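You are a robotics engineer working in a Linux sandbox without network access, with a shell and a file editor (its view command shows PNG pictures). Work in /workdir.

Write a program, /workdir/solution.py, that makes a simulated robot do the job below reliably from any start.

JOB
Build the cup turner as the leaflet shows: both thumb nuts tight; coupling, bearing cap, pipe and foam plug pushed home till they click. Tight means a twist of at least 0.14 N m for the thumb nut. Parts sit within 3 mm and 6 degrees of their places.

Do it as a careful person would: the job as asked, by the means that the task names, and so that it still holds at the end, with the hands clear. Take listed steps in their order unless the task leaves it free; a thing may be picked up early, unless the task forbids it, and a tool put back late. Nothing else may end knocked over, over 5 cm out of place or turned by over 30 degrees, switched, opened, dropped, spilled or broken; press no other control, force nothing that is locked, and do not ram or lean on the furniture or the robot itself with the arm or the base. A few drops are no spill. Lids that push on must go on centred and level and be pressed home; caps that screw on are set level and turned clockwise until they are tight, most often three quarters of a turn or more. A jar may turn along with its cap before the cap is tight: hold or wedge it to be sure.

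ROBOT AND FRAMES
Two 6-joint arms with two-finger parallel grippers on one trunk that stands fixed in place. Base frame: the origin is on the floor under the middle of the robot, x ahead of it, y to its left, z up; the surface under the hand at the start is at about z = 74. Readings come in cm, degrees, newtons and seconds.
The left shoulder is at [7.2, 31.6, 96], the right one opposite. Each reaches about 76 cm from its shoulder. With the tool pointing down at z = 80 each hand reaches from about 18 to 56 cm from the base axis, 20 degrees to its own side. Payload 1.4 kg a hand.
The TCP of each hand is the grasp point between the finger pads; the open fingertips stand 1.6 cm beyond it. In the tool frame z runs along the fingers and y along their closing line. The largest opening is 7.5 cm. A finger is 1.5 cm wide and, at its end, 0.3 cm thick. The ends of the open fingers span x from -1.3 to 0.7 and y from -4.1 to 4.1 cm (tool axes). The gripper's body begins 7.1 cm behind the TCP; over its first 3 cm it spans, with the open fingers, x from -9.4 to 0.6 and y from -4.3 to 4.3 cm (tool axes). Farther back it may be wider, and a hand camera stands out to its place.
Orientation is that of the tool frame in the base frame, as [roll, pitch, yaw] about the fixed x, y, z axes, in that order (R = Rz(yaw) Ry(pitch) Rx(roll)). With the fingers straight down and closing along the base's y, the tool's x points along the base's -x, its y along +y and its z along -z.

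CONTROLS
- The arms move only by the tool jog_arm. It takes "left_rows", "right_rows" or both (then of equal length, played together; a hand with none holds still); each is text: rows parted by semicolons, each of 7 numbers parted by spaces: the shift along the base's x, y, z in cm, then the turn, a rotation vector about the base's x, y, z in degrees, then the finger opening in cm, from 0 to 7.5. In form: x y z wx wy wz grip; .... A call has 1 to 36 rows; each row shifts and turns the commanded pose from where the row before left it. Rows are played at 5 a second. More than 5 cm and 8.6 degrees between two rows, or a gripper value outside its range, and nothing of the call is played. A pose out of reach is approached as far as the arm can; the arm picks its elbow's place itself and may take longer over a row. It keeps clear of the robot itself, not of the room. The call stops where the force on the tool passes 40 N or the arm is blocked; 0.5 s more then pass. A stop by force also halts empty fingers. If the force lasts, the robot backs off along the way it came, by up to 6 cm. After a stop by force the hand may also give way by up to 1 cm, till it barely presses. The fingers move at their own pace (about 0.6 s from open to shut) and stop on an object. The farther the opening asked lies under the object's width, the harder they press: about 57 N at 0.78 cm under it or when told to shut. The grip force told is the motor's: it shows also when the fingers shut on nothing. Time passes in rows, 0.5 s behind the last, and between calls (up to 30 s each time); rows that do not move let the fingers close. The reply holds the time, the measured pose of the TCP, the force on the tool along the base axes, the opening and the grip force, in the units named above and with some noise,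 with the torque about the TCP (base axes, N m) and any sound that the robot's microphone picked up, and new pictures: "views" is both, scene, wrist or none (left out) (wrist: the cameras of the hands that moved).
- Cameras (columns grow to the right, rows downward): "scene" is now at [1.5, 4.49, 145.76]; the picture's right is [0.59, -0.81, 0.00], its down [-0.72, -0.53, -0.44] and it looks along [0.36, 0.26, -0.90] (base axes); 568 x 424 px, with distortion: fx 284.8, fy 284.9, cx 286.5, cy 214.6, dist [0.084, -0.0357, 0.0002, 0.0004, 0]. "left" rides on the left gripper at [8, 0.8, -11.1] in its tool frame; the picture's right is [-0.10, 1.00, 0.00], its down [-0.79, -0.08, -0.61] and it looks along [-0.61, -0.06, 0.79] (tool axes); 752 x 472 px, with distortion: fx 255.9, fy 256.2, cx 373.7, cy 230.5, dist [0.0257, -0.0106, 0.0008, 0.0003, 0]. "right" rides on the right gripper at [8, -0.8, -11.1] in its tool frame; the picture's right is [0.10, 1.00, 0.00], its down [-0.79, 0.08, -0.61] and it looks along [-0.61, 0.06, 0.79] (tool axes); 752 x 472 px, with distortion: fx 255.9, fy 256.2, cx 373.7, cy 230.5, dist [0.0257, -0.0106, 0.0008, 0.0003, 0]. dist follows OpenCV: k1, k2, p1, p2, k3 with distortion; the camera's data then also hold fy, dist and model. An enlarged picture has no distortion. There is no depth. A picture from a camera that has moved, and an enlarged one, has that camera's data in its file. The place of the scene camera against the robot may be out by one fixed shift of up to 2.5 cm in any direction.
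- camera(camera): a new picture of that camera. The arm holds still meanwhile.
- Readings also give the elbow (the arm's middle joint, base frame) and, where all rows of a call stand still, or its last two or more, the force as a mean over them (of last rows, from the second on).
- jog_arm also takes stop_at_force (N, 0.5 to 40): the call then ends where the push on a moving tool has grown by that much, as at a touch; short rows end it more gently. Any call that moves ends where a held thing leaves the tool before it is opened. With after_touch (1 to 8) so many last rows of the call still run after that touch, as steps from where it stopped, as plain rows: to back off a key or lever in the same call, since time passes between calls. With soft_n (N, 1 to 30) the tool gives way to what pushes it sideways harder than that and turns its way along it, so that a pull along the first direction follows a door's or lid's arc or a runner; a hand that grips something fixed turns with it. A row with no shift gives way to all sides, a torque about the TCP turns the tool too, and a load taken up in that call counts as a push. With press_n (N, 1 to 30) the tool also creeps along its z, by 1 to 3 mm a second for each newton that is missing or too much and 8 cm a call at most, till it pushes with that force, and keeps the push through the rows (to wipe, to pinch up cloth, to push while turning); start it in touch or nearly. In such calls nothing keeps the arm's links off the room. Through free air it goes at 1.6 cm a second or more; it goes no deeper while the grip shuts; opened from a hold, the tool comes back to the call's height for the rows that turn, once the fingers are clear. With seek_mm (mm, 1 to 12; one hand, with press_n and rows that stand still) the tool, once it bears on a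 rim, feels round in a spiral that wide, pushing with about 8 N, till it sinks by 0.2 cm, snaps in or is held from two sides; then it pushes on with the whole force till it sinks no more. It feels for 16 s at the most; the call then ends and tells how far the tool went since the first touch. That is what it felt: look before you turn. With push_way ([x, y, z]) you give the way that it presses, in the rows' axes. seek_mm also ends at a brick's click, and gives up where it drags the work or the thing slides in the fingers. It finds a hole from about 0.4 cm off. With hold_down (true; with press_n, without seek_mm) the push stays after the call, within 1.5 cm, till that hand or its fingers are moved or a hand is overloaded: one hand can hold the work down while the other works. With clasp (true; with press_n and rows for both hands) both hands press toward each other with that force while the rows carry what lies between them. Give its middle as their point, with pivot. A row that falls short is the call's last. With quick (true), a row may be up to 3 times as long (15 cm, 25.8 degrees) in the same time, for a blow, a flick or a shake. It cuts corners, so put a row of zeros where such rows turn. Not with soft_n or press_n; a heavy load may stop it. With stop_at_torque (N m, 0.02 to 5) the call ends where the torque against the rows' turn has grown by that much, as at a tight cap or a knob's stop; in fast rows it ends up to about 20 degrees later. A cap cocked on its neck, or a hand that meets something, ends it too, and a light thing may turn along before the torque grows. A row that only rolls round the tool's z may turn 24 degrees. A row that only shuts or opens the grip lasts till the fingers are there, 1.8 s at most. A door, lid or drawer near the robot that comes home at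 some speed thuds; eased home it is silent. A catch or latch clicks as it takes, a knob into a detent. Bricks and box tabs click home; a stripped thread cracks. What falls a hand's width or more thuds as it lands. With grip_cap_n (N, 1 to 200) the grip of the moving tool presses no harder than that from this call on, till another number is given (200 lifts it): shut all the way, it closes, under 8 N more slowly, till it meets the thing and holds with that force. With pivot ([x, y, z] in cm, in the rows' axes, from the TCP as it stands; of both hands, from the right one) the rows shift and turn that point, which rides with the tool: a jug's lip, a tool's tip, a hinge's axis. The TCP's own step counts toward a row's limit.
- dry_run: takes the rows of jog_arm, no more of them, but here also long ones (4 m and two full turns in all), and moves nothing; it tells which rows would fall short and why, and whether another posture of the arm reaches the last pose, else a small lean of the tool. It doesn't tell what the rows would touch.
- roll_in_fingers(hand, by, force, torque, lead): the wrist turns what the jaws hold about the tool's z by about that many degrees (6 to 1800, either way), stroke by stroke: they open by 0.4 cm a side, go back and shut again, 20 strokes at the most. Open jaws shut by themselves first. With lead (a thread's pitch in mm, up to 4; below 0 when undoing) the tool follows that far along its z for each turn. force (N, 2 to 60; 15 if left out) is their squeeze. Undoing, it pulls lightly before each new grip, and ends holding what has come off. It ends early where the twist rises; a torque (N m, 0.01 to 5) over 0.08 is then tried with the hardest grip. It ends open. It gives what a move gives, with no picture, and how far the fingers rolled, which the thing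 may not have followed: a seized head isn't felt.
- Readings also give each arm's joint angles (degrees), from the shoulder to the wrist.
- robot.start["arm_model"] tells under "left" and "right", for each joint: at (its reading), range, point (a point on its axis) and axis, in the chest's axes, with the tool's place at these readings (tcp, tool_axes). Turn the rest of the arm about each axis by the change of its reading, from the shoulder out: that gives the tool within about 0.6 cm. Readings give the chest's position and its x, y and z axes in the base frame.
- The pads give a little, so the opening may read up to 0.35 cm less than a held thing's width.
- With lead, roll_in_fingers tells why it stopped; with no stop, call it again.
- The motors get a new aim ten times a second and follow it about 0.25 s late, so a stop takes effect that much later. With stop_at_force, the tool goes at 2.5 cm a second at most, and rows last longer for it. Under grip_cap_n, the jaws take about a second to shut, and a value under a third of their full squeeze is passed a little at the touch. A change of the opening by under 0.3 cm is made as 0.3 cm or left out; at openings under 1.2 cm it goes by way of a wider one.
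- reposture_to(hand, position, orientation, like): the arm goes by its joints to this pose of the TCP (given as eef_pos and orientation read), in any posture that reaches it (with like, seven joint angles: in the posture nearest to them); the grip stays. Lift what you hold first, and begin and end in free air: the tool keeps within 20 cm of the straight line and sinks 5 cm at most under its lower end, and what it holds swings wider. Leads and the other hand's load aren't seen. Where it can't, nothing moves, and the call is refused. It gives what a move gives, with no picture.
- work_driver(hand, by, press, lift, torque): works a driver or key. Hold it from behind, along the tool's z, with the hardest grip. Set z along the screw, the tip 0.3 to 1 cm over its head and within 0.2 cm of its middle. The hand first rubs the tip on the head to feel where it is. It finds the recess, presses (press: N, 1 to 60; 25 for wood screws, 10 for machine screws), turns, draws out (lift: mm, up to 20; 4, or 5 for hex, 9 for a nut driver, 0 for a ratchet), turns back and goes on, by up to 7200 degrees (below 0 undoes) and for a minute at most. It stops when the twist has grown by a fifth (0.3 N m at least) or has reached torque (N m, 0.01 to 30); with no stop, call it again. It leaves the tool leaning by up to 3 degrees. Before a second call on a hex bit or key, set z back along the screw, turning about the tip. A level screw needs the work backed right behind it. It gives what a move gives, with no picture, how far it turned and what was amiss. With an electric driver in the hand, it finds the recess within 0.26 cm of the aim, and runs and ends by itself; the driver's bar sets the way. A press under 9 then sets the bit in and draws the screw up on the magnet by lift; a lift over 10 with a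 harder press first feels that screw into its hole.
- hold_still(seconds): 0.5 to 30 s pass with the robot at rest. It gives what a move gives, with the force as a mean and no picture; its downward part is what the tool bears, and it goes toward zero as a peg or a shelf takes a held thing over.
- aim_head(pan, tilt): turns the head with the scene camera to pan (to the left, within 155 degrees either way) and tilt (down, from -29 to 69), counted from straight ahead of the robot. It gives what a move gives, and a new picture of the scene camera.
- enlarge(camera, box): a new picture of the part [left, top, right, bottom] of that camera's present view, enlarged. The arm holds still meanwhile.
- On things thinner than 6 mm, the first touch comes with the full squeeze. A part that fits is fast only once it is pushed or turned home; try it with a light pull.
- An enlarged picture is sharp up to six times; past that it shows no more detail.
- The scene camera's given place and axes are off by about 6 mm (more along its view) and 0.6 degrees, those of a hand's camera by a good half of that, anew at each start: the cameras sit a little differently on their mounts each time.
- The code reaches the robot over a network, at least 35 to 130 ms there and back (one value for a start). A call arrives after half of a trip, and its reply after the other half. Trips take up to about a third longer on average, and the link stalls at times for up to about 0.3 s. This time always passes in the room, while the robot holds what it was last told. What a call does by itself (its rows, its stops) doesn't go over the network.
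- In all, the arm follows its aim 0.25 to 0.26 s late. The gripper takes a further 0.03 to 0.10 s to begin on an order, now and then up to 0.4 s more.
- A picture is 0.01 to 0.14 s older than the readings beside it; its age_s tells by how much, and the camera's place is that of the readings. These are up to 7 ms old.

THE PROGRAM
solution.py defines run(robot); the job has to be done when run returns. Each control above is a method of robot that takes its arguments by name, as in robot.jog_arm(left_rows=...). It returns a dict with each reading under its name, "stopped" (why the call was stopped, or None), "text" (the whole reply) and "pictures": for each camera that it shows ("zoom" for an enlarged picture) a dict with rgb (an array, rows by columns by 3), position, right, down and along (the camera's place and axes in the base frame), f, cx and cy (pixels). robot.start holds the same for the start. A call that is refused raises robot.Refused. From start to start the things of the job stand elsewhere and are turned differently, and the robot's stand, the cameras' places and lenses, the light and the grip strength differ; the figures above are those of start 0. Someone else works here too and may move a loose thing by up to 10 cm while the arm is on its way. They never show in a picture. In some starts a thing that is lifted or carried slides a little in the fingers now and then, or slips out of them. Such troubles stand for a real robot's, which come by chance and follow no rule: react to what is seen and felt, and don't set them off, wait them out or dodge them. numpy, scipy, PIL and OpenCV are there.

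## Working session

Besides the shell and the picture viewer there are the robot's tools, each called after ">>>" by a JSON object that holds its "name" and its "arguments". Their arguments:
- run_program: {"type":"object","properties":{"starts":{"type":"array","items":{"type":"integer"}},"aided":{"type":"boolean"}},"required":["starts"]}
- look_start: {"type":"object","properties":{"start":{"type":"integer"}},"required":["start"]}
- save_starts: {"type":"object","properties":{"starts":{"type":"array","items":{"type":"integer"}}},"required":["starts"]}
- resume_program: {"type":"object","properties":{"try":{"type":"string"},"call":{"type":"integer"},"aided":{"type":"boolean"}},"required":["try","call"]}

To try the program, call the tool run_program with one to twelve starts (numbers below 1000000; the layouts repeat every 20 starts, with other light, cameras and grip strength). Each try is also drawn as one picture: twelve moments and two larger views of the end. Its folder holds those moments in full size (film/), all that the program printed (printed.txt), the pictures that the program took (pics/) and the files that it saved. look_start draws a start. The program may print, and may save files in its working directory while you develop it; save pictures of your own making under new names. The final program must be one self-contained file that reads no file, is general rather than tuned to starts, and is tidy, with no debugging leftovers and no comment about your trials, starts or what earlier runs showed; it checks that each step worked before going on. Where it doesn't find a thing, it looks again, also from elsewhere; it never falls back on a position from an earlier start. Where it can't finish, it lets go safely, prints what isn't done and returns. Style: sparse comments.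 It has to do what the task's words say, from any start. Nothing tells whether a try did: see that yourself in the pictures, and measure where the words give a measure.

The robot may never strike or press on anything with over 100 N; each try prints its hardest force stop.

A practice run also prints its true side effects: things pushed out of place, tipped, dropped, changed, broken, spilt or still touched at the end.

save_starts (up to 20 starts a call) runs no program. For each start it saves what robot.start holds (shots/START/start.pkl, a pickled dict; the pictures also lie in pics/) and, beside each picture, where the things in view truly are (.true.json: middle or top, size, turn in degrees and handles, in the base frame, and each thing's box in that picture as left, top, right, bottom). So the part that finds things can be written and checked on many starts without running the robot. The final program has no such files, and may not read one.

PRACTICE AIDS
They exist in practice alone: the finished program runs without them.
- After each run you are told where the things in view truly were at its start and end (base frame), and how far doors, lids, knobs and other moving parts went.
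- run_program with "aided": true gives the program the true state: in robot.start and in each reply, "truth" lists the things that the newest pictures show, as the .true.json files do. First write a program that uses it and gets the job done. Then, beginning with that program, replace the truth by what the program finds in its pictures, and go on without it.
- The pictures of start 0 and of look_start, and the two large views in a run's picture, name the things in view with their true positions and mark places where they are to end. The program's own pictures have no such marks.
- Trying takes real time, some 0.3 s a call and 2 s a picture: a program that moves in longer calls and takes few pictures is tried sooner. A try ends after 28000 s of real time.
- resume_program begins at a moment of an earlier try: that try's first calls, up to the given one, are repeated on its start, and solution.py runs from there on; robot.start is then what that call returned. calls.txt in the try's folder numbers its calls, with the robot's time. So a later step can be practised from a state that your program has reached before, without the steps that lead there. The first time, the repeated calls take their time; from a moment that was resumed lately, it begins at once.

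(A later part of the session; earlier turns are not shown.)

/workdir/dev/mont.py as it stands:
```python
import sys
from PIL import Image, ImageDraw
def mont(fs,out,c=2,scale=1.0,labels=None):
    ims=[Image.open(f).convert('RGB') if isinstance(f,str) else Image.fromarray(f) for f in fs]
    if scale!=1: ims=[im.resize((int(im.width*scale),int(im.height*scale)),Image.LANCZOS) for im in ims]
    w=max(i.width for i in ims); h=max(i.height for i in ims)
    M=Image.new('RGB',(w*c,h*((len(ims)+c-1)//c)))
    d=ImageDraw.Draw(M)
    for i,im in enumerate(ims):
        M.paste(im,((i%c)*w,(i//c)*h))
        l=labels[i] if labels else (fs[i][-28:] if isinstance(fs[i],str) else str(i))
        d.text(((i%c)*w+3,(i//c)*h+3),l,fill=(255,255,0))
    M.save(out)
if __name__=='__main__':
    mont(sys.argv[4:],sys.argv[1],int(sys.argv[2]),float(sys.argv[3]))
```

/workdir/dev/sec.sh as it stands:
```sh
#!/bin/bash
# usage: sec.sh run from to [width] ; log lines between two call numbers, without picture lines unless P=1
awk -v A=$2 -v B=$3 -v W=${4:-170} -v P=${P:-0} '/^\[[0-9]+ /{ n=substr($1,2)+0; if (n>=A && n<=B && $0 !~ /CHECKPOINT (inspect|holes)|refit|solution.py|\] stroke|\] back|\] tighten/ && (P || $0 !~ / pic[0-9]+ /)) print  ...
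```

```bash
cd /workdir && P=1 dev/sec.sh 070_start131 364 408 250 | grep -v route; cat src/l_push.py
```

```text
[364 837s] pic64 left x3.5 1.3s base:0.47/81(0.05) PU:0.58/98(0.05) L:0.63/153 MU:0.56/59(0.06) motor:0.38/156(0.07) bar:0.62/195(0.07) n1:0.66/59(0.06) n2:0.62/160(0.06)
[364 837s] second nut sits [ 0.02 -0.01 -0.02 0.22 -0.14 -0. ]
[364 837s] CHECKPOINT coupling
[364 837s] ways coupling target (2 18) ((9.71 right False))
[367 854s] pic65 right x1.0 1.5s leaflet:0.62/154(0.11) B1:0.88/18(0.34) B2:0.75/174(0.14) PU:0.61/15(0.18) pipe:0.58/151(0.11) foam:0.73/51(0.12) coup:0.56/74(0.14) bush:0.57/160(0.14) tray:0.73/16(0.15) R:0.68/124
[369 856s] pic66 right x3.8 1.5s B2:0.82/19(0.14) pipe:0.83/64(0.18) foam:0.58/104(0.17) R:0.72/247 coup:0.54/270(0.13) bush:0.51/311(0.13)
[374 866s] gripped coupling 2.70 2.55 [-0.01 -0.01 -0.06 -0.06 0.21 -0.12]
[375 868s] lifted [ 0.4 0.1 -1.4] [-0.17 -0.06 0.99 -0.18 0.36 0.11]
[376 869s] ways coupling target (0 1) ((6.67 right False))
[378 880s] pic67 right x1.0 1.5s base:0.73/101(0.57) leaflet:0.74/120(0.57) B1:0.89/46(0.88) PU:0.65/224(0.55) MU:0.72/17(0.65) motor:0.67/15(0.61) coup:0.50/90(0.03) bar:0.67/27(0.59) R:0.62/111
[378 880s] pic68 right x1.0 0.3s base:0.74/101(0.01) leaflet:0.78/121(0.01) B1:0.89/47(0.02) PU:0.68/224(0.01) MU:0.72/17(0.01) motor:0.68/16(0.01) coup:0.50/89(0.01) cap:0.45/11(0.02) bar:0.67/27(0.01) R:0.62/111
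[378 880s] hold [ 0.02 0. -0.04 -0.1 -0.03 -0.13] 0.00
[380 884s] pic69 right x1.0 0.6s base:0.76/78(0.07) leaflet:0.89/97(0.06) B1:0.87/50(0.13) PU:0.63/236(0.06) MU:0.73/23(0.08) motor:0.57/20(0.07) coup:0.49/89(0.01) cap:0.52/11(0.14) bar:0.68/29(0.07) R:0.57/110
[384 895s] try 0 [0. 0. 0.] 1.55
[385 898s] fed 0.30 [ 0.1 -2.1 1.7] [ 0.3 -0.05 0.27]
[385 898s] touch left 4.54 [ 0.23 -0.83 -0.5 ] [ 0.15 -0.48 0.86]
[387 906s] again False (MU motor bar n1 n2)
[387 906s] pic70 left x1.0 5.0s B2:0.84/30(0.10) tray:0.59/31(0.08) L:0.54/128 base:0.60/48(0.08) leaflet:0.84/389(0.06) B1:0.65/24(0.04) PU:0.73/51(0.06) MU:0.70/49(0.08) motor:0.44/58(0.52) bar:0.62/93(0.68) n1:0.61/64(0.76) n2:0.57/72(0.68)
[389 913s] press 0 0.35 [0.51 0.19 1.32] [2.3 2.1 1.5] ([0. 0.9 0.7] [-0.06 -0.17 -0.2 -0.21 0.74 0.35])
[390 915s] press 0 0.57 [0.89 0.43 3.04] [-1.9 -2. -0.5] ([-0.4 -1. -0.2] [-0.11 -0.13 -0.16 -0.2 0.63 0.24])
[392 918s] jog_arm right hand out of reach, approached as far as the arm can: row 2 (row 2: the arm is stretched; short by 1.2 cm and 1.0 degrees)
[393 919s] pressed 2 0.57 None False
[395 921s] pic71 right x1.9 3.7s base:0.77/132(0.35) leaflet:0.91/79(0.36) B1:0.84/95(0.51) coup:0.51/174(0.02) cap:0.70/45(0.51) R:0.60/210 PU:0.55/34(0.34) MU:0.72/131(0.43) motor:0.66/132(0.68) bar:0.67/63(0.83) n1:0.72/52(0.85)
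[395 921s] stays -0.55 -0.10 [0.56 0.6 4.12]
[399 928s] pic72 right x1.0 3.3s base:0.78/171(0.28) leaflet:0.65/152(0.34) B1:0.86/78(0.34) PU:0.58/98(0.27) MU:0.75/59(0.26) motor:0.65/51(0.23) coup:0.12/72(0.22) cap:0.71/22(0.33) bar:0.68/60(0.21) n1:0.63/32(0.22) n2:0.63/34(0.16) R:0.60/123
[399 928s] TROUBLE the coupling is not where it was
[400 934s] hold_still heard: thud, thud
[401 934s] pic73 scene x4.7 0.3s base:0.71/233(0.07) B1:0.35/20(0.00) B2:0.47/21(0.02) PU:0.68/106(0.06) MU:0.64/55(0.06) motor:0.54/44(0.08) tray:0.77/130(0.09) bar:0.57/33(0.09) n2:0.66/52(0.10)
[405 950s] again False (base B2 PU MU motor foam tray bar n1 n2)
[405 950s] pic74 left x1.0 9.3s leaflet:0.68/82(0.10) B1:0.77/185(0.07) B2:0.28/145(0.12) pipe:0.48/77(0.13) L:0.54/163 base:0.23/178(0.06) foam:0.22/108(0.10) bush:0.14/14(0.14) tray:0.24/96(0.08) PU:0.20/73(0.06) MU:0.30/28(0.05) motor:0.29/32(0.
[406 950s] again False (base PU MU coup bar n2)
[406 950s] pic75 left x6.0 8.1s L:0.64/29 leaflet:0.85/62(0.61) base:0.20/62(0.55) PU:0.09/36(0.52) MU:0.44/73(0.54) motor:0.33/165(0.46) coup:0.10/195(0.45) bar:0.34/145(0.43) n2:0.20/220(0.39)
[406 950s] again False (base PU MU motor bar n2)
[406 950s] pic76 left x6.0 13.6s L:0.66/28 leaflet:0.86/68(0.09) base:0.26/59(2.13) PU:0.15/62(2.15) MU:0.53/99(2.32) motor:0.26/170(2.41) coup:0.16/197(2.39) bar:0.18/125(2.46) n2:0.18/217(2.46)
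[407 978s] outlook 0 left (coup)
[408 978s] again False (base B2 PU MU motor foam bar n2)
[408 978s] again True (B2 MU PU motor foam bar n2)
[408 978s] pic77 left x1.0 10.1s L:0.60/163 base:0.66/110(4.02) B1:0.19/37(1.23) PU:0.44/64(4.02) MU:0.65/22(4.21) motor:0.49/32(4.34) tray:0.56/125(3.88) bar:0.59/36(4.43) n1:0.50/24(4.22) n2:0.58/26(4.68) leaflet:0.56/166(0.48) B2:0.69/63(2.31) p


# ---------------------------------------------------------------- push fits

class Push(namedtuple('Push', 'arm T point way')):
    """A hand at the pose T that pushes along way, at a point given in the tool's frame."""

    def deeper(self, depth):
        return self._replace(T=shifted(self.T, depth * self.way))

    def miss(self):
        return apply(self.arm.T, self.point) - apply(self.T, self.point)


class Pusher(Screwer):
    def stance(self, arm, room, node, point, way, turns, opening):
        """The cost and pose of fingertips that push that way at a point; all is in the node's frame."""
        tips = np.clip(5 * way @ turns[:, :3, :3], -1, 1) * (0.4, 0.25 * (not opening), 0) + TIP * Z
        local = shifted(turns, point - np.einsum('kij,kj->ki', turns[:, :3, :3], tips))
        poses, ahead = node.T @ local, node.T[:3, :3] @ way
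        q = arm.readings_for(poses)
        lead = arm.give(q, apply(node.T, point), 25 * ahead)
        ease = np.minimum(arm.ease(poses), arm.ease(poses @ BACK_OFF))
        ease = np.minimum(ease, np.nan_to_num(np.minimum(q + lead - LOW, HIGH - q - lead).min(1)))
        cost = np.where(ease > 3, np.abs(np.nan_to_num(lead)).max(1) / 2 + 25 / np.maximum(ease, 1), np.inf)
        hand = arm.hand_balls(opening)
        for k in np.argsort(cost)[:np.isfinite(cost).sum()]:
            if TRUNK.clearance(moved(arm.forward(q[k] + lead[k]), hand)) > 0 and all(
                    self.clearance(arm, room, arm.readings_for(T), hand[hand[:, 2] < top]) > 0.5
                    for T, top in ((poses[k], -1), (shifted(poses[k], -2.5 * ahead), 2), (poses[k] @ BACK_OFF, 2))):
                return cost[k], local[k]
        return np.inf, None

    def touch(self, arms, node, point, way, turns, opening):
        """Sets the fingertips of one of the arms before a point of node, ready to push."""
        stances = {arm: self.stance(arm, self.room(arm, arms), node, point, way, turns, opening) for arm in arms}
        arm = min(arms, key=lambda a: stances[a][0])
        (cost, local), ahead = stances[arm], node.T[:3, :3] @ way
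        if cost == np.inf:
            raise Trouble(f'no hand can push on the {node.name}')
        say('touch', arm.side, cost, (node.T @ local)[:3, 2], (node.T @ local)[:3, 0])
        if len(arms) > 1:
            self.park(self.other(arm))
        self.travel(arm, shifted(node.T @ local, -2.5 * ahead), max(opening, 1))
        self.register(self.picture(arm.side))
        arm.order, arm.exit = opening, -3 * ahead
        self.shake(arm, arm.line(shifted(node.T @ local, -0.6 * ahead), 0.6), 5)
        return Push(arm, node.T @ local, apply(inv(local), point), ahead)

    def hold_base(self, arm):
        turns = np.array([a @ b for a in about(1, np.arange(130, 231, 5)) for b in HALF_TURN])
        with contextlib.suppress(Trouble):
            return self.touch([arm], self.things['base'], (11, 0, 2.1), -Z, turns, WIDEST)
        return self.touch([arm], self.things['base'], (13.8, 0, 2.1), -Z, turns, WIDEST)

    def on_axis(self, arm, thing, x, z=0.0):
        """Shut fingers before an end face."""
        turns = np.array([a @ b @ c for a in about(2, np.arange(-45, 46, 15) + 180 * (x > 0))
                          for b in about(1, np.arange(90, 151, 10)) for c in about(2, np.arange(0, 360, 45))])
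        return self.touch([arm], thing, (x, 0, z), -np.sign(x) * X, turns, 0)

    def on_top(self, cap, aside):
        """Shut fingers whose ends lie flat across the middle of the cap, so that it cannot roll."""
        turns = np.array([a @ turn(180 * Y) @ b for a in about(0, np.arange(-28, 29, 4)) for b in HALF_TURN])
        return self.touch(self.arms, cap, (aside, 0, 0.7), -Z, turns, 0)

    def bear(self, loads):
        """Has each hand push with its force; tells why that was stopped, if it was."""
        aims = {}
        for push, force in loads:
            q = push.arm.readings_for(push.T)
            q = push.arm.q if np.isnan(q).any() else q
            aims[push.arm] = q + push.arm.give(q, apply(push.T, push.point), force * push.way)
        rows = int(max(norm(gap(arm.forward(arm.aim), arm.forward(aim))[:3]) for arm, aim in aims.items()) / 1.25) + 1
        shares = np.minimum(np.arange(1, rows + 5) / rows, 1)[:, None]
        return self.jog({arm: arm.aim + shares * (aim - arm.aim) + tremor(rows, 4) for arm, aim in aims.items()})

    def press(self, push, thing, most, brace=None):
        """Pushes ever harder, while the other hand keeps pace, till the part clicks or that force is reached."""
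        way, seat = push.way, SEATS[thing.name]

        def bear(force, depth):
            loads = [(push.deeper(depth), force)]
            if brace:
                loads.append((brace, min(2 * force, 5 + 0.9 * force) if brace.way[2] < -0.7 else max(force - 1, 0)))
            return self.bear(loads)

        force, gone = 0, 0
        stopped = bear(0, 0.15)
        # A push that the joints' friction hides ends as "blocked", but only after it has been given in full.
        while not self.clicked() and force < most and (not stopped or 'blocked' in stopped):
            miss = push.miss()
            say('press', force, miss @ way, miss - (miss @ way) * way, push.arm.force, brace and (brace.arm.force, gap(brace.T, brace.arm.T)))
            force, gone = force + 2 * (miss @ way - gone < 0.3), miss @ way
            if gone > seat.proud + seat.within + 0.8 + 0.05 * force or norm(miss - gone * way) > 1.5:
                break
            stopped = bear(force, gone + 0.12)
        for share in (0.6, 0.25, 0):
            stopped = stopped or bear(share * force, gone - 0.04 * (1 - share) * force)
        say('pressed', force, gone, stopped, self.clicked())

    def brace(self, arm):
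        """Sets the other hand so that the work stays put under this arm's push along the pipe."""
        if arm is self.right:
            return self.on_axis(self.left, self.things['motor'], -1.7)
        return self.hold_base(self.right)

    def press_held(self, arm, thing, opening):
        """Pushes the pipe home, or the coupling so far onto the shaft that it stays there."""
        seat, half_way = SEATS[thing.name], thing.name == 'coupling'
        if half_way and self.short(thing) < -0.3 and not self.clicked():  # only its wide bore goes on so far
            thing.local = thing.local @ thing.shape.flips[0]
            raise Trouble('the coupling is the wrong way round')
        if not self.clicked():
            brace, tilt = self.brace(arm), turn(-LEAN * half_way * self.seat(thing)[0][:3, 1])
            tip = apply(thing.T, seat.tip)
            T = pose(tip) @ tilt @ pose(-tip) @ arm.T
            push = Push(arm, T, thing.local[:3, 3], tilt[:3, :3] @ self.seat(thing)[1])
            self.press(push, thing, seat.force + self.whim, brace)
        self.leave(self.other(arm))
        if half_way and not self.clicked():
            self.belief.loosen(self.things['motor upright'], self.things['motor upright'].play())
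            self.refit(thing, self.picture(arm.side, apply(thing.T, seat.tip) + 5 * CUBE, 0))
            say('stays', self.short(thing), self.lean('motor'), gap(self.seat(thing)[0], thing.T)[:3])
        if not self.clicked() and not (half_way and self.short(thing) < 0.95):
            raise Trouble(f'the {thing.name} does not go on')
        self.release(arm, thing, opening, 0.55 * (not self.clicked()))

    def squeeze_home(self, coupling):
        """Squeezes the motor and the coupling between the fingers of one hand."""
        upright, width = self.things['motor upright'], 6.35 + max(self.short(coupling), 0.3)
        holds = grips((width / 2 - 1.2, 0, 7.5), X, min(width, 7), (0,))
        rooms = {arm: self.room(arm, (coupling, self.things['motor'], self.other(arm))) for arm in self.arms}
        options = [(Station(arm, holds, upright.T[None], 2 * Z, rooms[arm], (0.3,), spare=-1).cheapest()[2], arm)
                   for arm in self.arms]
        grip, arm = min(options, key=lambda option: option[0].cost)
        if grip.T is None:
            raise Trouble('no hand can span the motor and the coupling')

        def at(height, back):
            return upright.T @ pose((2.55 - back - grip.T[0, 3], 0, 0)) @ grip.T @ pose(-height * Z)

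        self.park(self.other(arm))
        self.travel(arm, at(7, 0.6), WIDEST)
        self.expect(coupling, self.picture(arm.side))
        arm.exit = -7 * arm.T[:3, 2]
        self.slide(arm, at(4.8, 0.6))
        self.close_look(arm.side, apply(upright.T, (2, 0, 7.5)), 4)
        self.settle(arm, at(3.5, 0.5), 0.15)
        self.settle(arm, at(3.4, 0), 0.1)
        self.feed(arm, at(0, 0), 0 * Z)
        say('spanned', arm.side, grip.cost, width, gap(at(0, 0), arm.T), arm.force)
        if norm(gap(at(0, 0), arm.T)[:3]) < 0.8:
            self.slide(arm, at(0, 0.55), 0.3)
            for force in (24, 36, 200):
                if not self.clicked():
                    self.fingers(arm, 0, grip_cap_n=force)
                    self.jog({arm: [arm.aim] * 3})
                    say('squeezed', force, arm.opening, arm.force, self.sounds)
        self.fingers(arm, WIDEST, grip_cap_n=200)

    def press_cap(self, cap):
        """The cap looks alike on both sides but snaps on one only; on the other it lies flush and is turned over."""
        for aside in (0, 0.15, -0.15):
            push = self.on_top(cap, aside)
            self.press(push, cap, SEATS[cap.name].force)
            self.leave(push.arm)
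            if self.clicked():
                return
            camera, _ = self.look_at(cap, 22, 70, cap.T[:3, 0])
            self.expect(cap, self.picture(camera))
            self.expect(cap, self.picture(camera, cap.corners()))
            say('cap stands', self.short(cap))
            if self.short(cap) < SEATS[cap.name].proud / 2:
                break
        cap.local, cap.twins = cap.local @ turn(180 * Y), HALF_TURN

    def spread_of_uprights(self):
        """How far the motor and the bearing cap lie off their places, each away from the other."""
        uprights = [self.things[name] for name in ('motor upright', 'pipe upright')]
        base = self.things['base']
        camera, _ = self.look_at(uprights[0], 24, 50, base.T[:3, 1], point=apply(base.T, (-7, 0, 13)))
        for thing in (base, *uprights):
            self.belief.loosen(thing, thing.play() / (1 + 2 * (thing is base)))
        self.expect(base, self.picture(camera))
        for upright in uprights:
            self.refit(upright, self.picture(camera, upright.corners(), 4), 0.7)
        say('lean', self.lean('motor'), self.lean('bearing cap'), [gap(pose(SEATS[u.name].at), u.local) for u in uprights])
        return np.array([-self.lean('motor'), self.lean('bearing cap')])

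    def straighten(self):
        """Presses the uprights straight, as the pushes along the pipe leave them leaning apart in their slots."""
        self.locate(self.things['base'])
        beyond = np.array([-0.04, 0])
        for repeat in range(5):
            off = self.spread_of_uprights()
            if np.abs(off).max() < (0.14 if repeat < 4 else 0.25):
                return
            beyond = np.clip(beyond + 0.7 * off * (repeat > 0), -0.1, 0.3)
            if off[0] < -0.14:
                self.park(self.left)
                pushes = [self.on_axis(self.right, self.things['clamp bar'], 0.9).deeper(-off[0])]
            else:
                self.park(self.right)
                pushes = [self.on_axis(self.left, self.things['motor'], -1.7).deeper(off[0] + beyond[0]),
                          self.on_axis(self.right, self.things['bearing cap'], 0.6, 0.4).deeper(off[1] + beyond[1])]
            forces = np.zeros(len(pushes))
            for _ in range(14):
                stopped = self.bear(list(zip(pushes, forces)))
                lagging = np.array([push.miss() @ push.way for push in pushes]) < 0.04 * forces - 0.04
                say('straighten', forces, [push.miss() @ push.way for push in pushes], self.left.force, self.right.force)
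                if stopped or not lagging.any():
                    break
                forces = np.minimum(forces + 0.5 * lagging, forces.min() + 3.5)
            self.bear([(push.deeper(-0.6), 0) for push in pushes])
            for arm in self.arms:
                self.leave(arm)
        raise Trouble('the uprights still lean')

    def press_loose(self, thing):
        """Pushes a part home that stands before its seat by itself."""
        if thing.name == 'coupling':
            self.squeeze_home(thing)
        elif thing.name == 'bearing cap':
            self.press_cap(thing)
        else:
            self.park(self.left)
            push = self.on_axis(self.right, thing, 2.8)
            self.press(push, thing, SEATS[thing.name].force + self.whim, self.brace(self.right))
        for arm in self.arms[::-1]:
            self.leave(arm)
        if not self.clicked():
            raise Trouble(f'the {thing.name} does not click')
```

```bash
cd /workdir && dev/sec.sh 070_start134 145 330 200 | grep -v route | grep -v "\] try\|\] fed" | head -70; grep -v route runs/069_start114/log.txt | grep "\] base\|leaflet" | grep -v " pic" | cut -c1-160 | head -20
```

```text
[153 338s] motor upright sits [-0.04 -0.02 0.02 -0.28 0.44 -0.08]
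[153 338s] CHECKPOINT pipe upright
[153 338s] ways pipe upright target (6 0) ((2.88 left False))
[165 372s] gripped pipe upright 1.20 1.11 [ 0.04 0.05 0.02 0.09 -0.18 -0.08]
[166 374s] lifted [-0.1 0.2 -0.4] [ 0.07 -0.05 0.72 -0.1 0.08 -0.17]
[167 375s] ways pipe upright target (1 0) ((1.66 left False))
[170 385s] hold [ 0.08 0.02 -0.01 -0.16 0.27 -0.03] 0.00
[185 416s] pipe upright sits [ 0.05 -0.06 -0.07 -0.53 0.34 -0.76]
[185 416s] CHECKPOINT drip tray
[188 421s] inspect drip tray [ 0.57 -0.48 -0.67] ((98.87 1.16 B2 1 1) (70.76 1.19 B2 179 0) (38.72 0.83 B2 12 12) (20.68 0.71 B2 161 18))
[194 444s] inspect drip tray [ 0.34 0.59 -0.73] ((223.02 1.16 B2 0 0) (158.91 1.22 B2 179 0) (44.96 0.68 B2 23 23) (30.37 0.71 B2 166 13))
[194 444s] ways drip tray target (58 59) ((3.33 left False))
[198 467s] TROUBLE the drip tray is not where it was
[201 475s] outlook 0 left (tray)
[203 475s] drip tray [31. 5.25] ((117.48 1.20) (63.42 1.22))
[206 479s] inspect drip tray [-0.34 -0.59 -0.73] ((105.06 1.16 B2 2 2) (68.27 1.24 B2 178 1))
[206 479s] ways drip tray target (48 59) ((3.86 left False))
[213 494s] gripped drip tray 5.60 5.49 [ 0.03 0.04 -0.11 0.13 -0.17 -0.05]
[214 495s] lifted [ 0.2 -0.6 -0.3] [-0.23 0.17 0.88 0.29 0.56 -0.11]
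[215 497s] ways drip tray target (1 0) ((1.96 left False))
[218 509s] hold [ 0.16 0. -0.05 0.6 -0.03 -0.35] 0.00
[226 520s] drip tray sits [ 0.04 -0.01 0.02 -2.65 -0.27 -0.48]
[226 520s] CHECKPOINT motor
[226 520s] ways motor target (6 0) ((16.18 left True))
[235 540s] gripped motor 2.36 2.28 [ 0.04 -0.02 -0.01 -0.04 -0.13 -0.15]
[236 541s] lifted [ 1. 1.1 -1.7] [-0.34 -0.14 0.53 -0.52 1.05 0.35]
[237 543s] ways motor target (1 0) ((13.94 left True))
[240 556s] hold [-0.01 0. -0. -0.27 -0.18 0.34] 0.00
[252 582s] gripped motor 2.36 2.28 [ 0.09 -0.07 -0.02 -0.06 0.23 -0.22]
[255 593s] ways motor target (0 1) ((2.39 right False))
[257 601s] hold [-0.11 0.02 0.04 -0.17 -0.7 -0.04] 0.00
[273 640s] motor sits [ 0.03 -0.02 -0.04 0.45 0.35 -0.46]
[273 640s] CHECKPOINT clamp bar
[273 640s] ways clamp bar target (0 0) ()
[273 640s] TROUBLE no grip is found for the clamp bar
[278 689s] outlook 0 left (bar)
[280 689s] clamp bar [65.75 27.25] ((27.45 0.79) (27.20 0.79) (25.97 0.80))
[280 689s] ways clamp bar target (0 0) ()
[280 689s] TROUBLE no grip is found for the clamp bar
[283 723s] outlook 0 left (bar)
[285 723s] clamp bar [65.5 27.5] ((22.80 0.59) (20.38 0.57) (20.17 0.74))
[285 723s] ways clamp bar target (0 0) ()
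[285 723s] TROUBLE no grip is found for the clamp bar
[288 757s] outlook 0 left (bar)
[290 757s] clamp bar [65.5 27.5] ((23.91 0.76) (20.18 0.57) (14.53 0.52))
[290 757s] ways clamp bar target (0 0) ()
[290 757s] TROUBLE no grip is found for the clamp bar
[293 790s] outlook 0 left (bar)
[295 790s] clamp bar [65.5 27.5] ((24.34 0.77) (19.22 0.57) (15.06 0.52))
[295 790s] ways clamp bar target (0 0) ()
[295 790s] TROUBLE no grip is found for the clamp bar
[298 824s] outlook 0 left (bar)
[300 824s] clamp bar [65.5 27.5] ((24.05 0.77) (20.59 0.58) (14.43 0.52))
[300 824s] ways clamp bar target (0 0) ()
[300 824s] TROUBLE no grip is found for the clamp bar
[302 856s] GAVE UP no grip is found for the clamp bar
[7 17s] outlook 0 scene (leaflet B1 B2 PU MU motor pipe foam coup bush)
[9 17s]     leaflet [62. 32.] ((97.22 1.09))
[31 38s] base [36.79 29.27] 96.61 25.66 (left 0.00 [39.09 26.19] -30.00)
[46 78s] base [38.93 26.09] -30.21 8.35 (left 0.00 [35.46 28.54] -90.00)
[62 114s] base [35.23 28.65] -90.29 1.03 None
```

```bash
cd /workdir && ls runs/070_start134/pics | head -12; python dev/mont.py /tmp/m134.png 2 1.3 runs/070_start134/v003.jpg runs/069_start114/v003.jpg runs/070_start134/v005.jpg runs/069_start114/v004.jpg; grep -n "leaflet" src/*.py | cut -c1-220
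```

```text
000_left.json
000_left.png
000_right.json
000_right.png
000_scene.json
000_scene.png
001_scene.json
001_scene.png
002_zoom.json
002_zoom.png
007_scene.json
007_scene.png
src/c_parts.py:170:def make_leaflet():
src/c_parts.py:191:        'base': make_base(), 'leaflet': make_leaflet(), 'first board': board, 'second board': board,
src/h_move.py:73:                  block((72 if self.things['leaflet'].known else 50, 150), every, (70, 101))]
src/m_job.py:105:        """Does one step of the leaflet, going on from wherever the part is."""
```

View /tmp/m134.png

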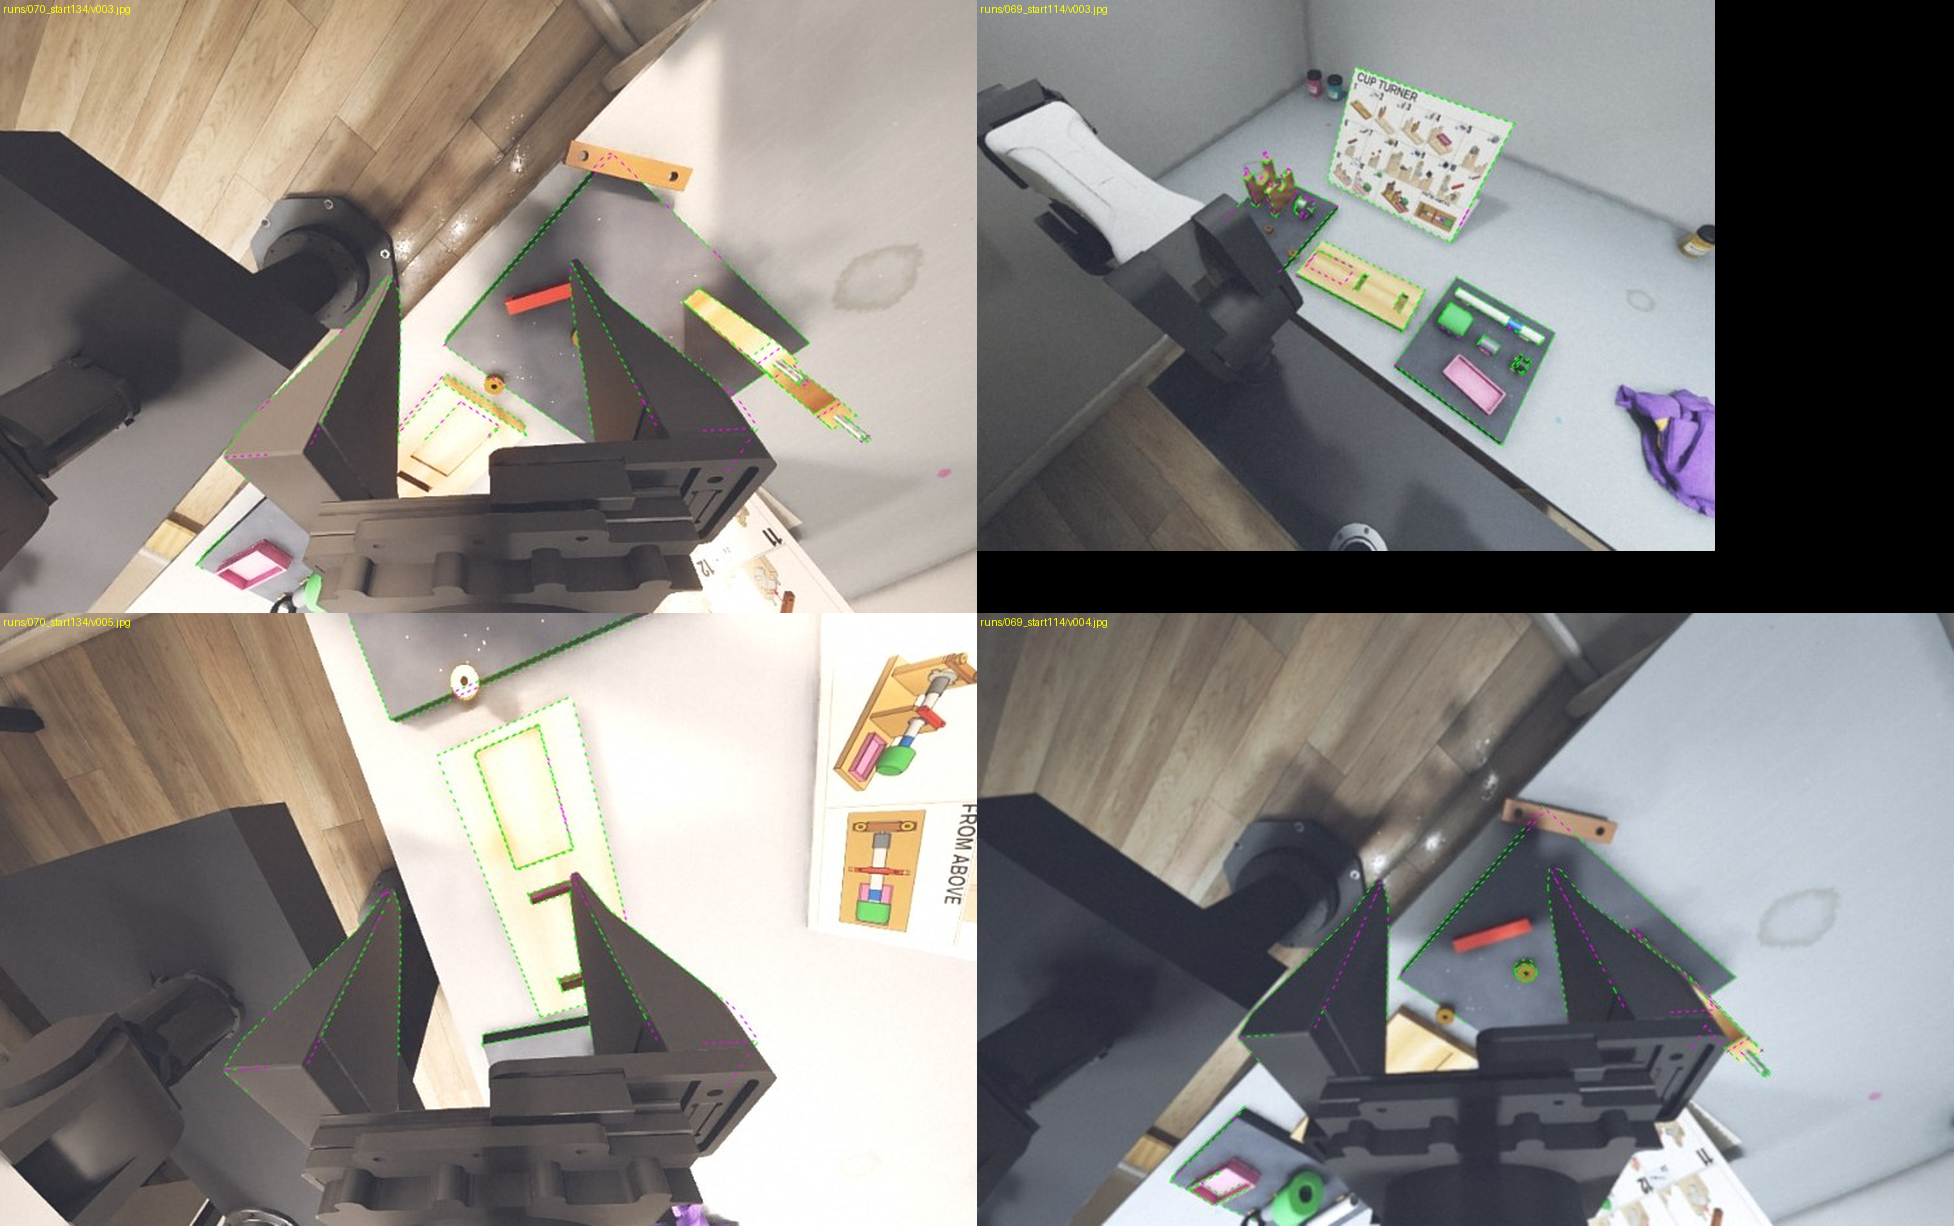

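```bash
cd /workdir && ls runs/070_start134/pics | grep png | head -30 | tr '\n' ' '; python dev/mont.py /tmp/m134.png 2 1.3 runs/070_start134/pics/007_scene.png runs/070_start134/pics/047_zoom.png; sed -n 160,200p src/c_parts.py; sed -n 55,100p src/h_move.py
```

```text
000_left.png 000_right.png 000_scene.png 001_scene.png 002_zoom.png 007_scene.png 008_scene.png 009_zoom.png 010_zoom.png 011_zoom.png 012_zoom.png 013_zoom.png 014_zoom.png 015_zoom.png 016_zoom.png 017_zoom.png 018_zoom.png 019_zoom.png 020_zoom.png 023_left.png 024_left.png 025_left.png 030_right.png 035_left.png 036_left.png 039_left.png 044_right.png 045_right.png 050_left.png 051_left.png         blocks += [block((s * 5.2, s * 5.5), *size[1:]), block(size[0], (s * 2.5, s * 2.8), size[2])]
    return Shape(Mesh(plate(*size, [((-5.2, 5.2), (-2.5, 2.5), 1.45)])), blocks,
                 [rest(Z, 0.9), rest(-Z, 0.9), rest(Y, 2.8)], holds, HALF_TURN, 'pink')


def make_board():
    size = (-12, 12), (-14, 14), (0, 1.8)
    return Shape(Mesh(box(*size)), [block(*size)], [SAME], twins=HALF_TURN, colour='dark', top=1.8)


def make_leaflet():
    lean = turn(-29 * X)
    sheet = Mesh([apply(lean, face) for face in box((-21, 21), (0, 0.05), (1.1, 30.8))])
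    shape = Shape(sheet, carried([block((-22, 22), (-0.5, 12), (0, 31.5))], lean), [SAME], colour='print')
    shape.lies = list(about(2, np.arange(-130, -49, 5)))
    return shape


# Where the holders of the two parts boards keep a part, and the room that their rails take up
KITS = [{'pipe upright': (-1, 6, 1.8), 'motor upright': (-8, 6, 1.8), 'motor': (6.33, 6, 5)},
        {'pipe': (0, 9.5, 2.87), 'foam plug': (-6.7, 1.5, 4.7), 'coupling': (1.5, 1.5, 3.15), 'bush': (8.5, 1.5, 3.6)}]
HOLDERS = {name: kit for kit in KITS for name in kit}
RAILS = {'motor': [block((5.5, 7.2), (4.1, 7.9), (1.8, 3))], 'foam plug': [block((-9, -4.4), (-0.6, 3.6), (1.8, 2.25))],
         'pipe': [block((x - 1, x + 1), (7.3, 11.7), (1.8, 2.25)) for x in (-7, 7)],
         'coupling': [block((0.3, 2.7), (-1.2, 4.2), (1.8, 2.25))],
         'bush': [block((7.3, 9.7), (-1.5, 4.5), (1.8, 2.25))]}


def make_shapes():
    board, nut = make_board(), make_nut()
    return {
        'base': make_base(), 'leaflet': make_leaflet(), 'first board': board, 'second board': board,
        'pipe upright': upright(1.2, 9.0, 1.5, 0.1, 3.0, 10.0),
        'motor upright': upright(1.8, 9.85, 2.53, 0.2, 3.7, 12.05),
        'motor': make_motor(), 'pipe': make_pipe(), 'foam plug': make_foam(), 'coupling': make_coupling(),
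        'bush': make_bush(), 'drip tray': make_tray(), 'bearing cap': beam(1.2, 8, 1.4, 3.0, EITHER_SIDE, 'red'),
        'clamp bar': beam(1.8, 10, 1.2, 3.7, HALF_TURN, 'brown'), 'first nut': nut, 'second nut': nut,
    }
        for gain in (0.75, 0.5, 0.4, 0.3):
            miss = gap(arm.T, T)
            lever = 0 * Z if tip is None else tip - arm.T[:3, 3]
            if norm(miss[:3] + np.cross(miss[3:], lever) * RAD) < within and norm(miss[3:]) < 7 * within:
                return
            if norm(miss[:3]) > 0.5 and arm.force @ unit(miss[:3]) < -11 or norm(miss[:3]) > 1 and gain < 0.5:
                raise Trouble(f'the {arm.side} hand meets something')
            self.shake(arm, arm.readings_for(T[None]))
            arm.aim = arm.aim + gain * (arm.q - arm.aim)

    def fingers(self, arm, opening, **options):
        arm.order = float(np.clip(opening, 0, WIDEST))
        self.jog({arm: [arm.aim]}, **options)

    def clutter(self, without=()):
        """The things on the table, and the space around the work that has not been looked at."""
        (low, high), every = self.span(), (-150, 150)
        blocks = [block(every, (high, 150), (0, 150)), block((10, 150), (-150, low), (70, 82)),
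                  block((72 if self.things['leaflet'].known else 50, 150), every, (70, 101))]
        for kit, frame in [(board.kit[0], board.T @ board.kit[1]) for board in self.boards() if board.kit]:
            blocks += carried([b for name in kit for b in RAILS.get(name, [])], frame)
        things = [thing for thing in self.known() if thing not in without]
        return blocks + [b for thing in things for b in carried(thing.shape.blocks, thing.T)]

    def room(self, arm, without=(), extra=()):
        """What an arm has to keep clear of."""
        blocks = self.clutter((arm.held, *without)) + carried([block((-30, 60), (-150, 150), (-10, 0))], self.table.T)
        if not all(self.things[name].known for name in HOLDERS):
            blocks.append(block((10, 150), (-150, 150), (70, 88)))
        if self.other(arm) not in without:
            blocks += self.other(arm).blocks()
        return Solids(blocks + list(extra))

    def clearance(self, arm, room, q, hand):
        true = arm.true(q)
        return min(room.clearance(moved(arm.forward(true), hand)), room.clearance(arm.link_balls(true)),
                   TRUNK.clearance(moved(arm.forward(q), hand)) + 0.7)

    def load(self, arm, opening):
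        hand = arm.hand_balls(opening)
        return np.concatenate([hand, moved(arm.held.local, arm.held.shape.balls)]) if arm.held else hand

    def route(self, arm, goal, opening):
        """Joint readings that lead to the goal with room to spare, also for the fingers to take that opening midway."""
        room, random = self.room(arm), self.belief.random
        hands = [self.load(arm, width) for width in np.linspace(arm.opening, opening, 4)]Traceback (most recent call last):
  File "/workdir/dev/mont.py", line 15, in <module>
    mont(sys.argv[4:],sys.argv[1],int(sys.argv[2]),float(sys.argv[3]))
    ~~~~^^^^^^^^^^^^^^^^^^^^^^^^^^^^^^^^^^^^^^^^^^^^^^^^^^^^^^^^^^^^^^
  File "/workdir/dev/mont.py", line 4, in mont
    ims=[Image.open(f).convert('RGB') if isinstance(f,str) else Image.fromarray(f) for f in fs]
         ~~~~~~~~~~^^^
    fp = builtins.open(filename, "rb")
FileNotFoundError: [Errno 2] No such file or directory: 'runs/070_start134/pics/047_zoom.png'
```

View /tmp/m134.png

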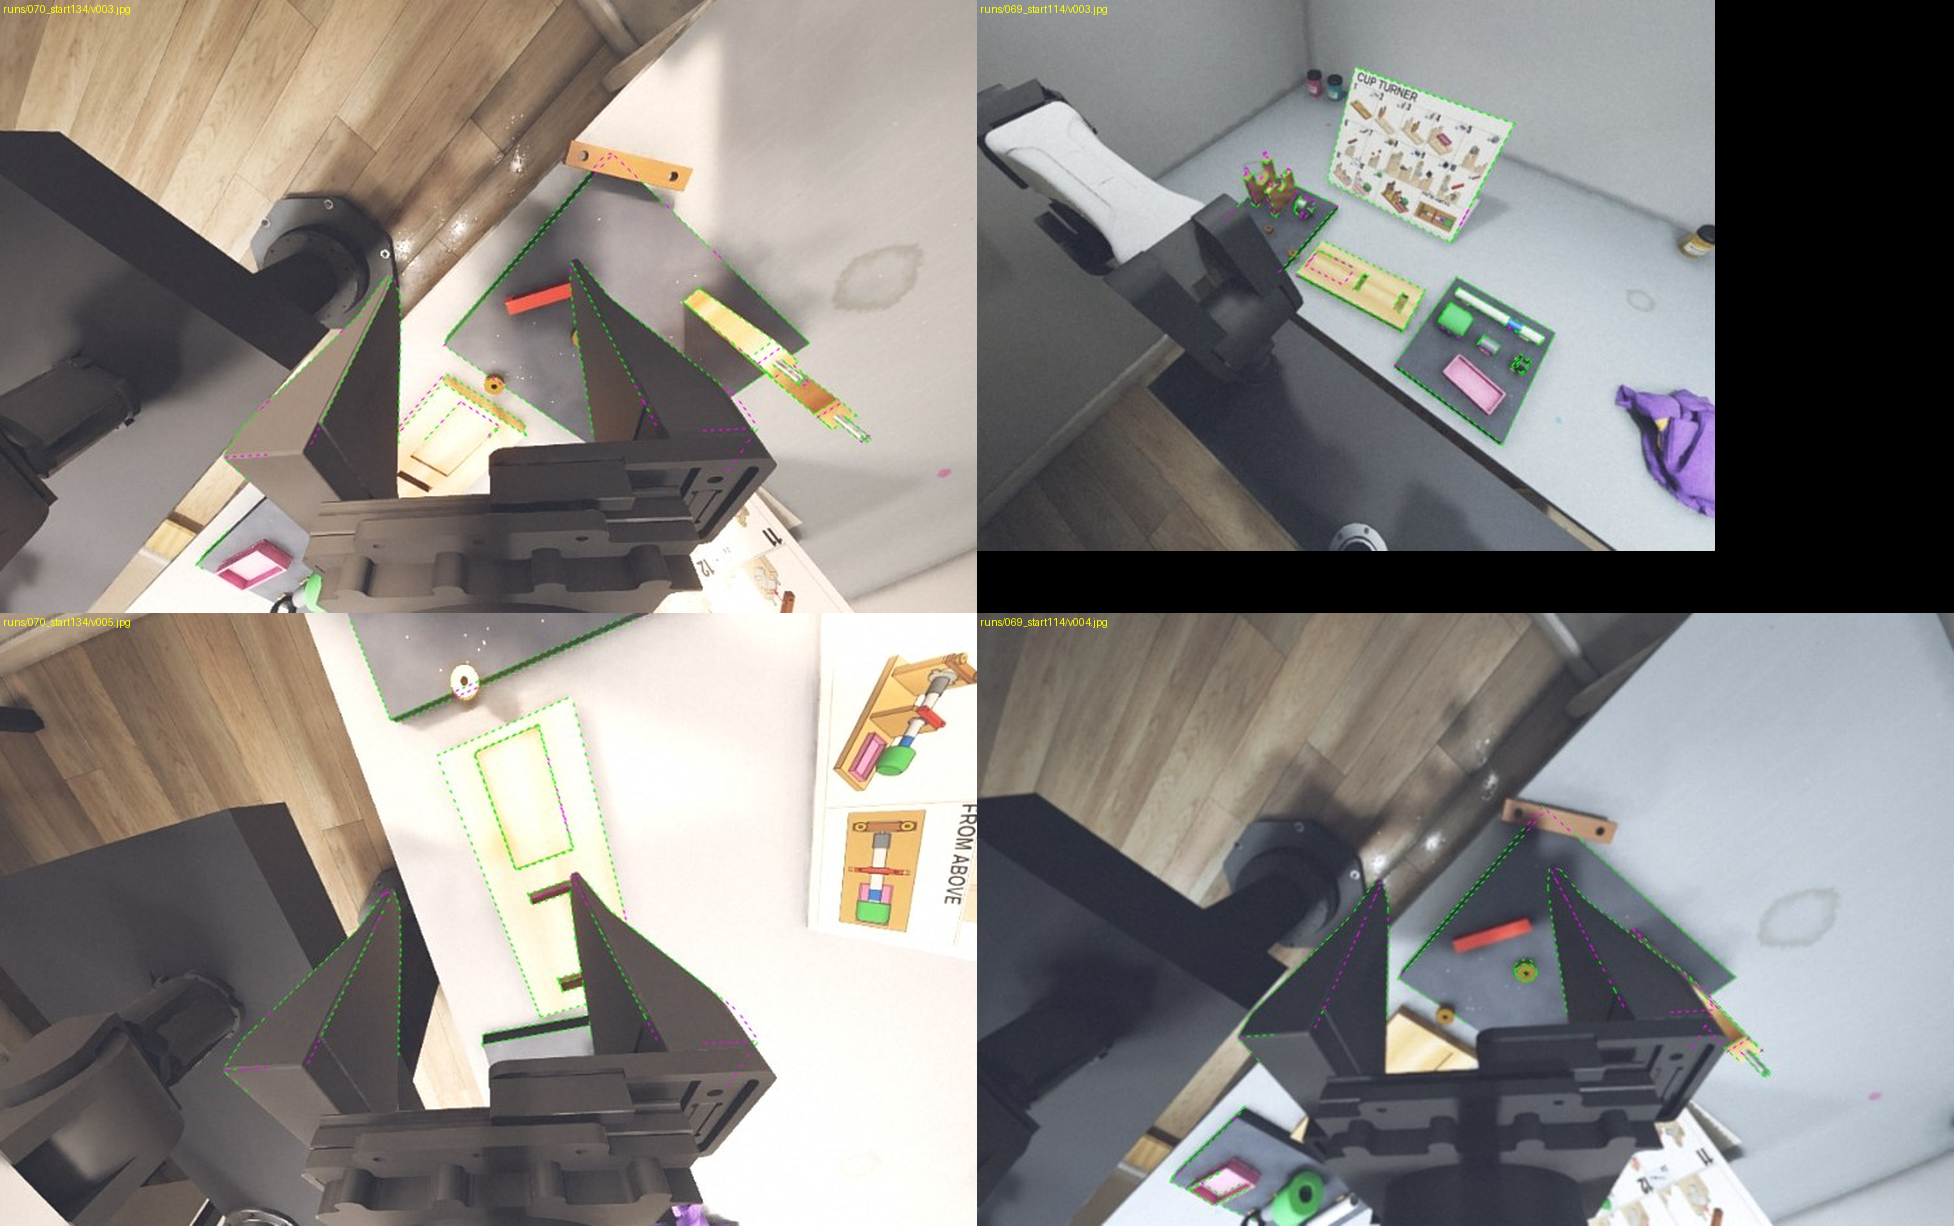

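```bash
cd /workdir && python dev/mont.py /tmp/m134b.png 1 1.6 runs/070_start134/pics/008_scene.png; cat dev/rp.py; sed -n '/^class Shape/,/^def /p' src/c_parts.py
```

```text
# python dev/rp.py RUN CK "code" : offline replay from a checkpoint
exec(open('/workdir/dev/replay.py').read())
run, ck = sys.argv[1], int(sys.argv[2])
s = restore(None, Builder, run, ck); s.robot = Replay(run, ck); s.robot.start = DEV['start']
DEV.update(save=False, MAXT=99); MAXT = 99; MAXS = 9999
exec(sys.argv[3])
class Shape:
    """twins: turns that change nothing. rests: the ways it can lie. top: the height at which others may lie on it."""

    def __init__(self, mesh, blocks, rests, holds=(), twins=(SAME,), colour='grey', painted=None, top=0):
        self.mesh, self.blocks, self.rests, self.colour, self.top = mesh, blocks, rests, colour, top
        self.grips, self.twins = list(holds), np.array(twins)
        self.balls = balls(mesh.surface(max(1.0, mesh.radius / 4)), 0.0)
        self.painted = mesh.corners if painted is None else painted
        self.blob = np.sqrt(np.prod(np.sort(np.ptp(self.painted, axis=0))[1:])) / 2
        self.level = apply(rests[0], self.painted.mean(0))[2] + 1.5 * (not top)
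        self.sunk = apply(rests[0], mesh.corners)[:, 2].min() < -1
        self.stands = [T for T in rests if abs(apply(T, mesh.corners)[:, 2].min()) < 0.2]
        self.lies = self.distinct([yaw @ T for T in rests for yaw in about(2, np.arange(0, 360, 10))], 8)
        flips = [pose(mesh.middle) @ turn(180 * axis) @ pose(-mesh.middle) for axis in (X, Y, Z)]
        self.flips = np.array(self.distinct([SAME] + flips, 8)).reshape(-1, 4, 4)[1:]

    def apart(self, A, B):
        """The least angle between the poses A and B, of which there may be many."""
        traces = np.einsum('...ij,kij->...k', np.asarray(B)[..., :3, :3], (A @ self.twins)[:, :3, :3])
        return np.arccos(min((traces.max() - 1) / 2, 1)) / RAD

    def slant(self, T):
        """How far a pose leans from the nearest way to lie."""
        return angle((T @ self.twins)[:, None, 2, :3], np.array(self.rests)[:, 2, :3]).min()

    def distinct(self, poses, degrees):
        kept = poses[:1]
        for T in poses[1:]:
            level = [U for U in kept if abs(U[2, 3] - T[2, 3]) < 0.3]
            if not level or self.apart(T, level) > degrees:
                kept.append(T)
        return kept

    def leans(self):
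        """Ways to lie aslant, as on the edge of a board."""
        slants = [turn(a * axis) for axis in (X, Y) for a in (-18, 18, -40, 40)[:2 + 2 * (self.mesh.radius < 2)]]
        poses = [yaw @ slant @ T for T in self.rests[:3] for slant in slants for yaw in about(2, np.arange(0, 360, 15))]
        return [pose((0, 0, -apply(pose(R=T[:3, :3]), self.mesh.corners)[:, 2].min()), T[:3, :3])
                for T in self.distinct([pose(R=T[:3, :3]) for T in poses], 12)]


def upright(thickness, top, radius, mouth, stud, stud_top):
```

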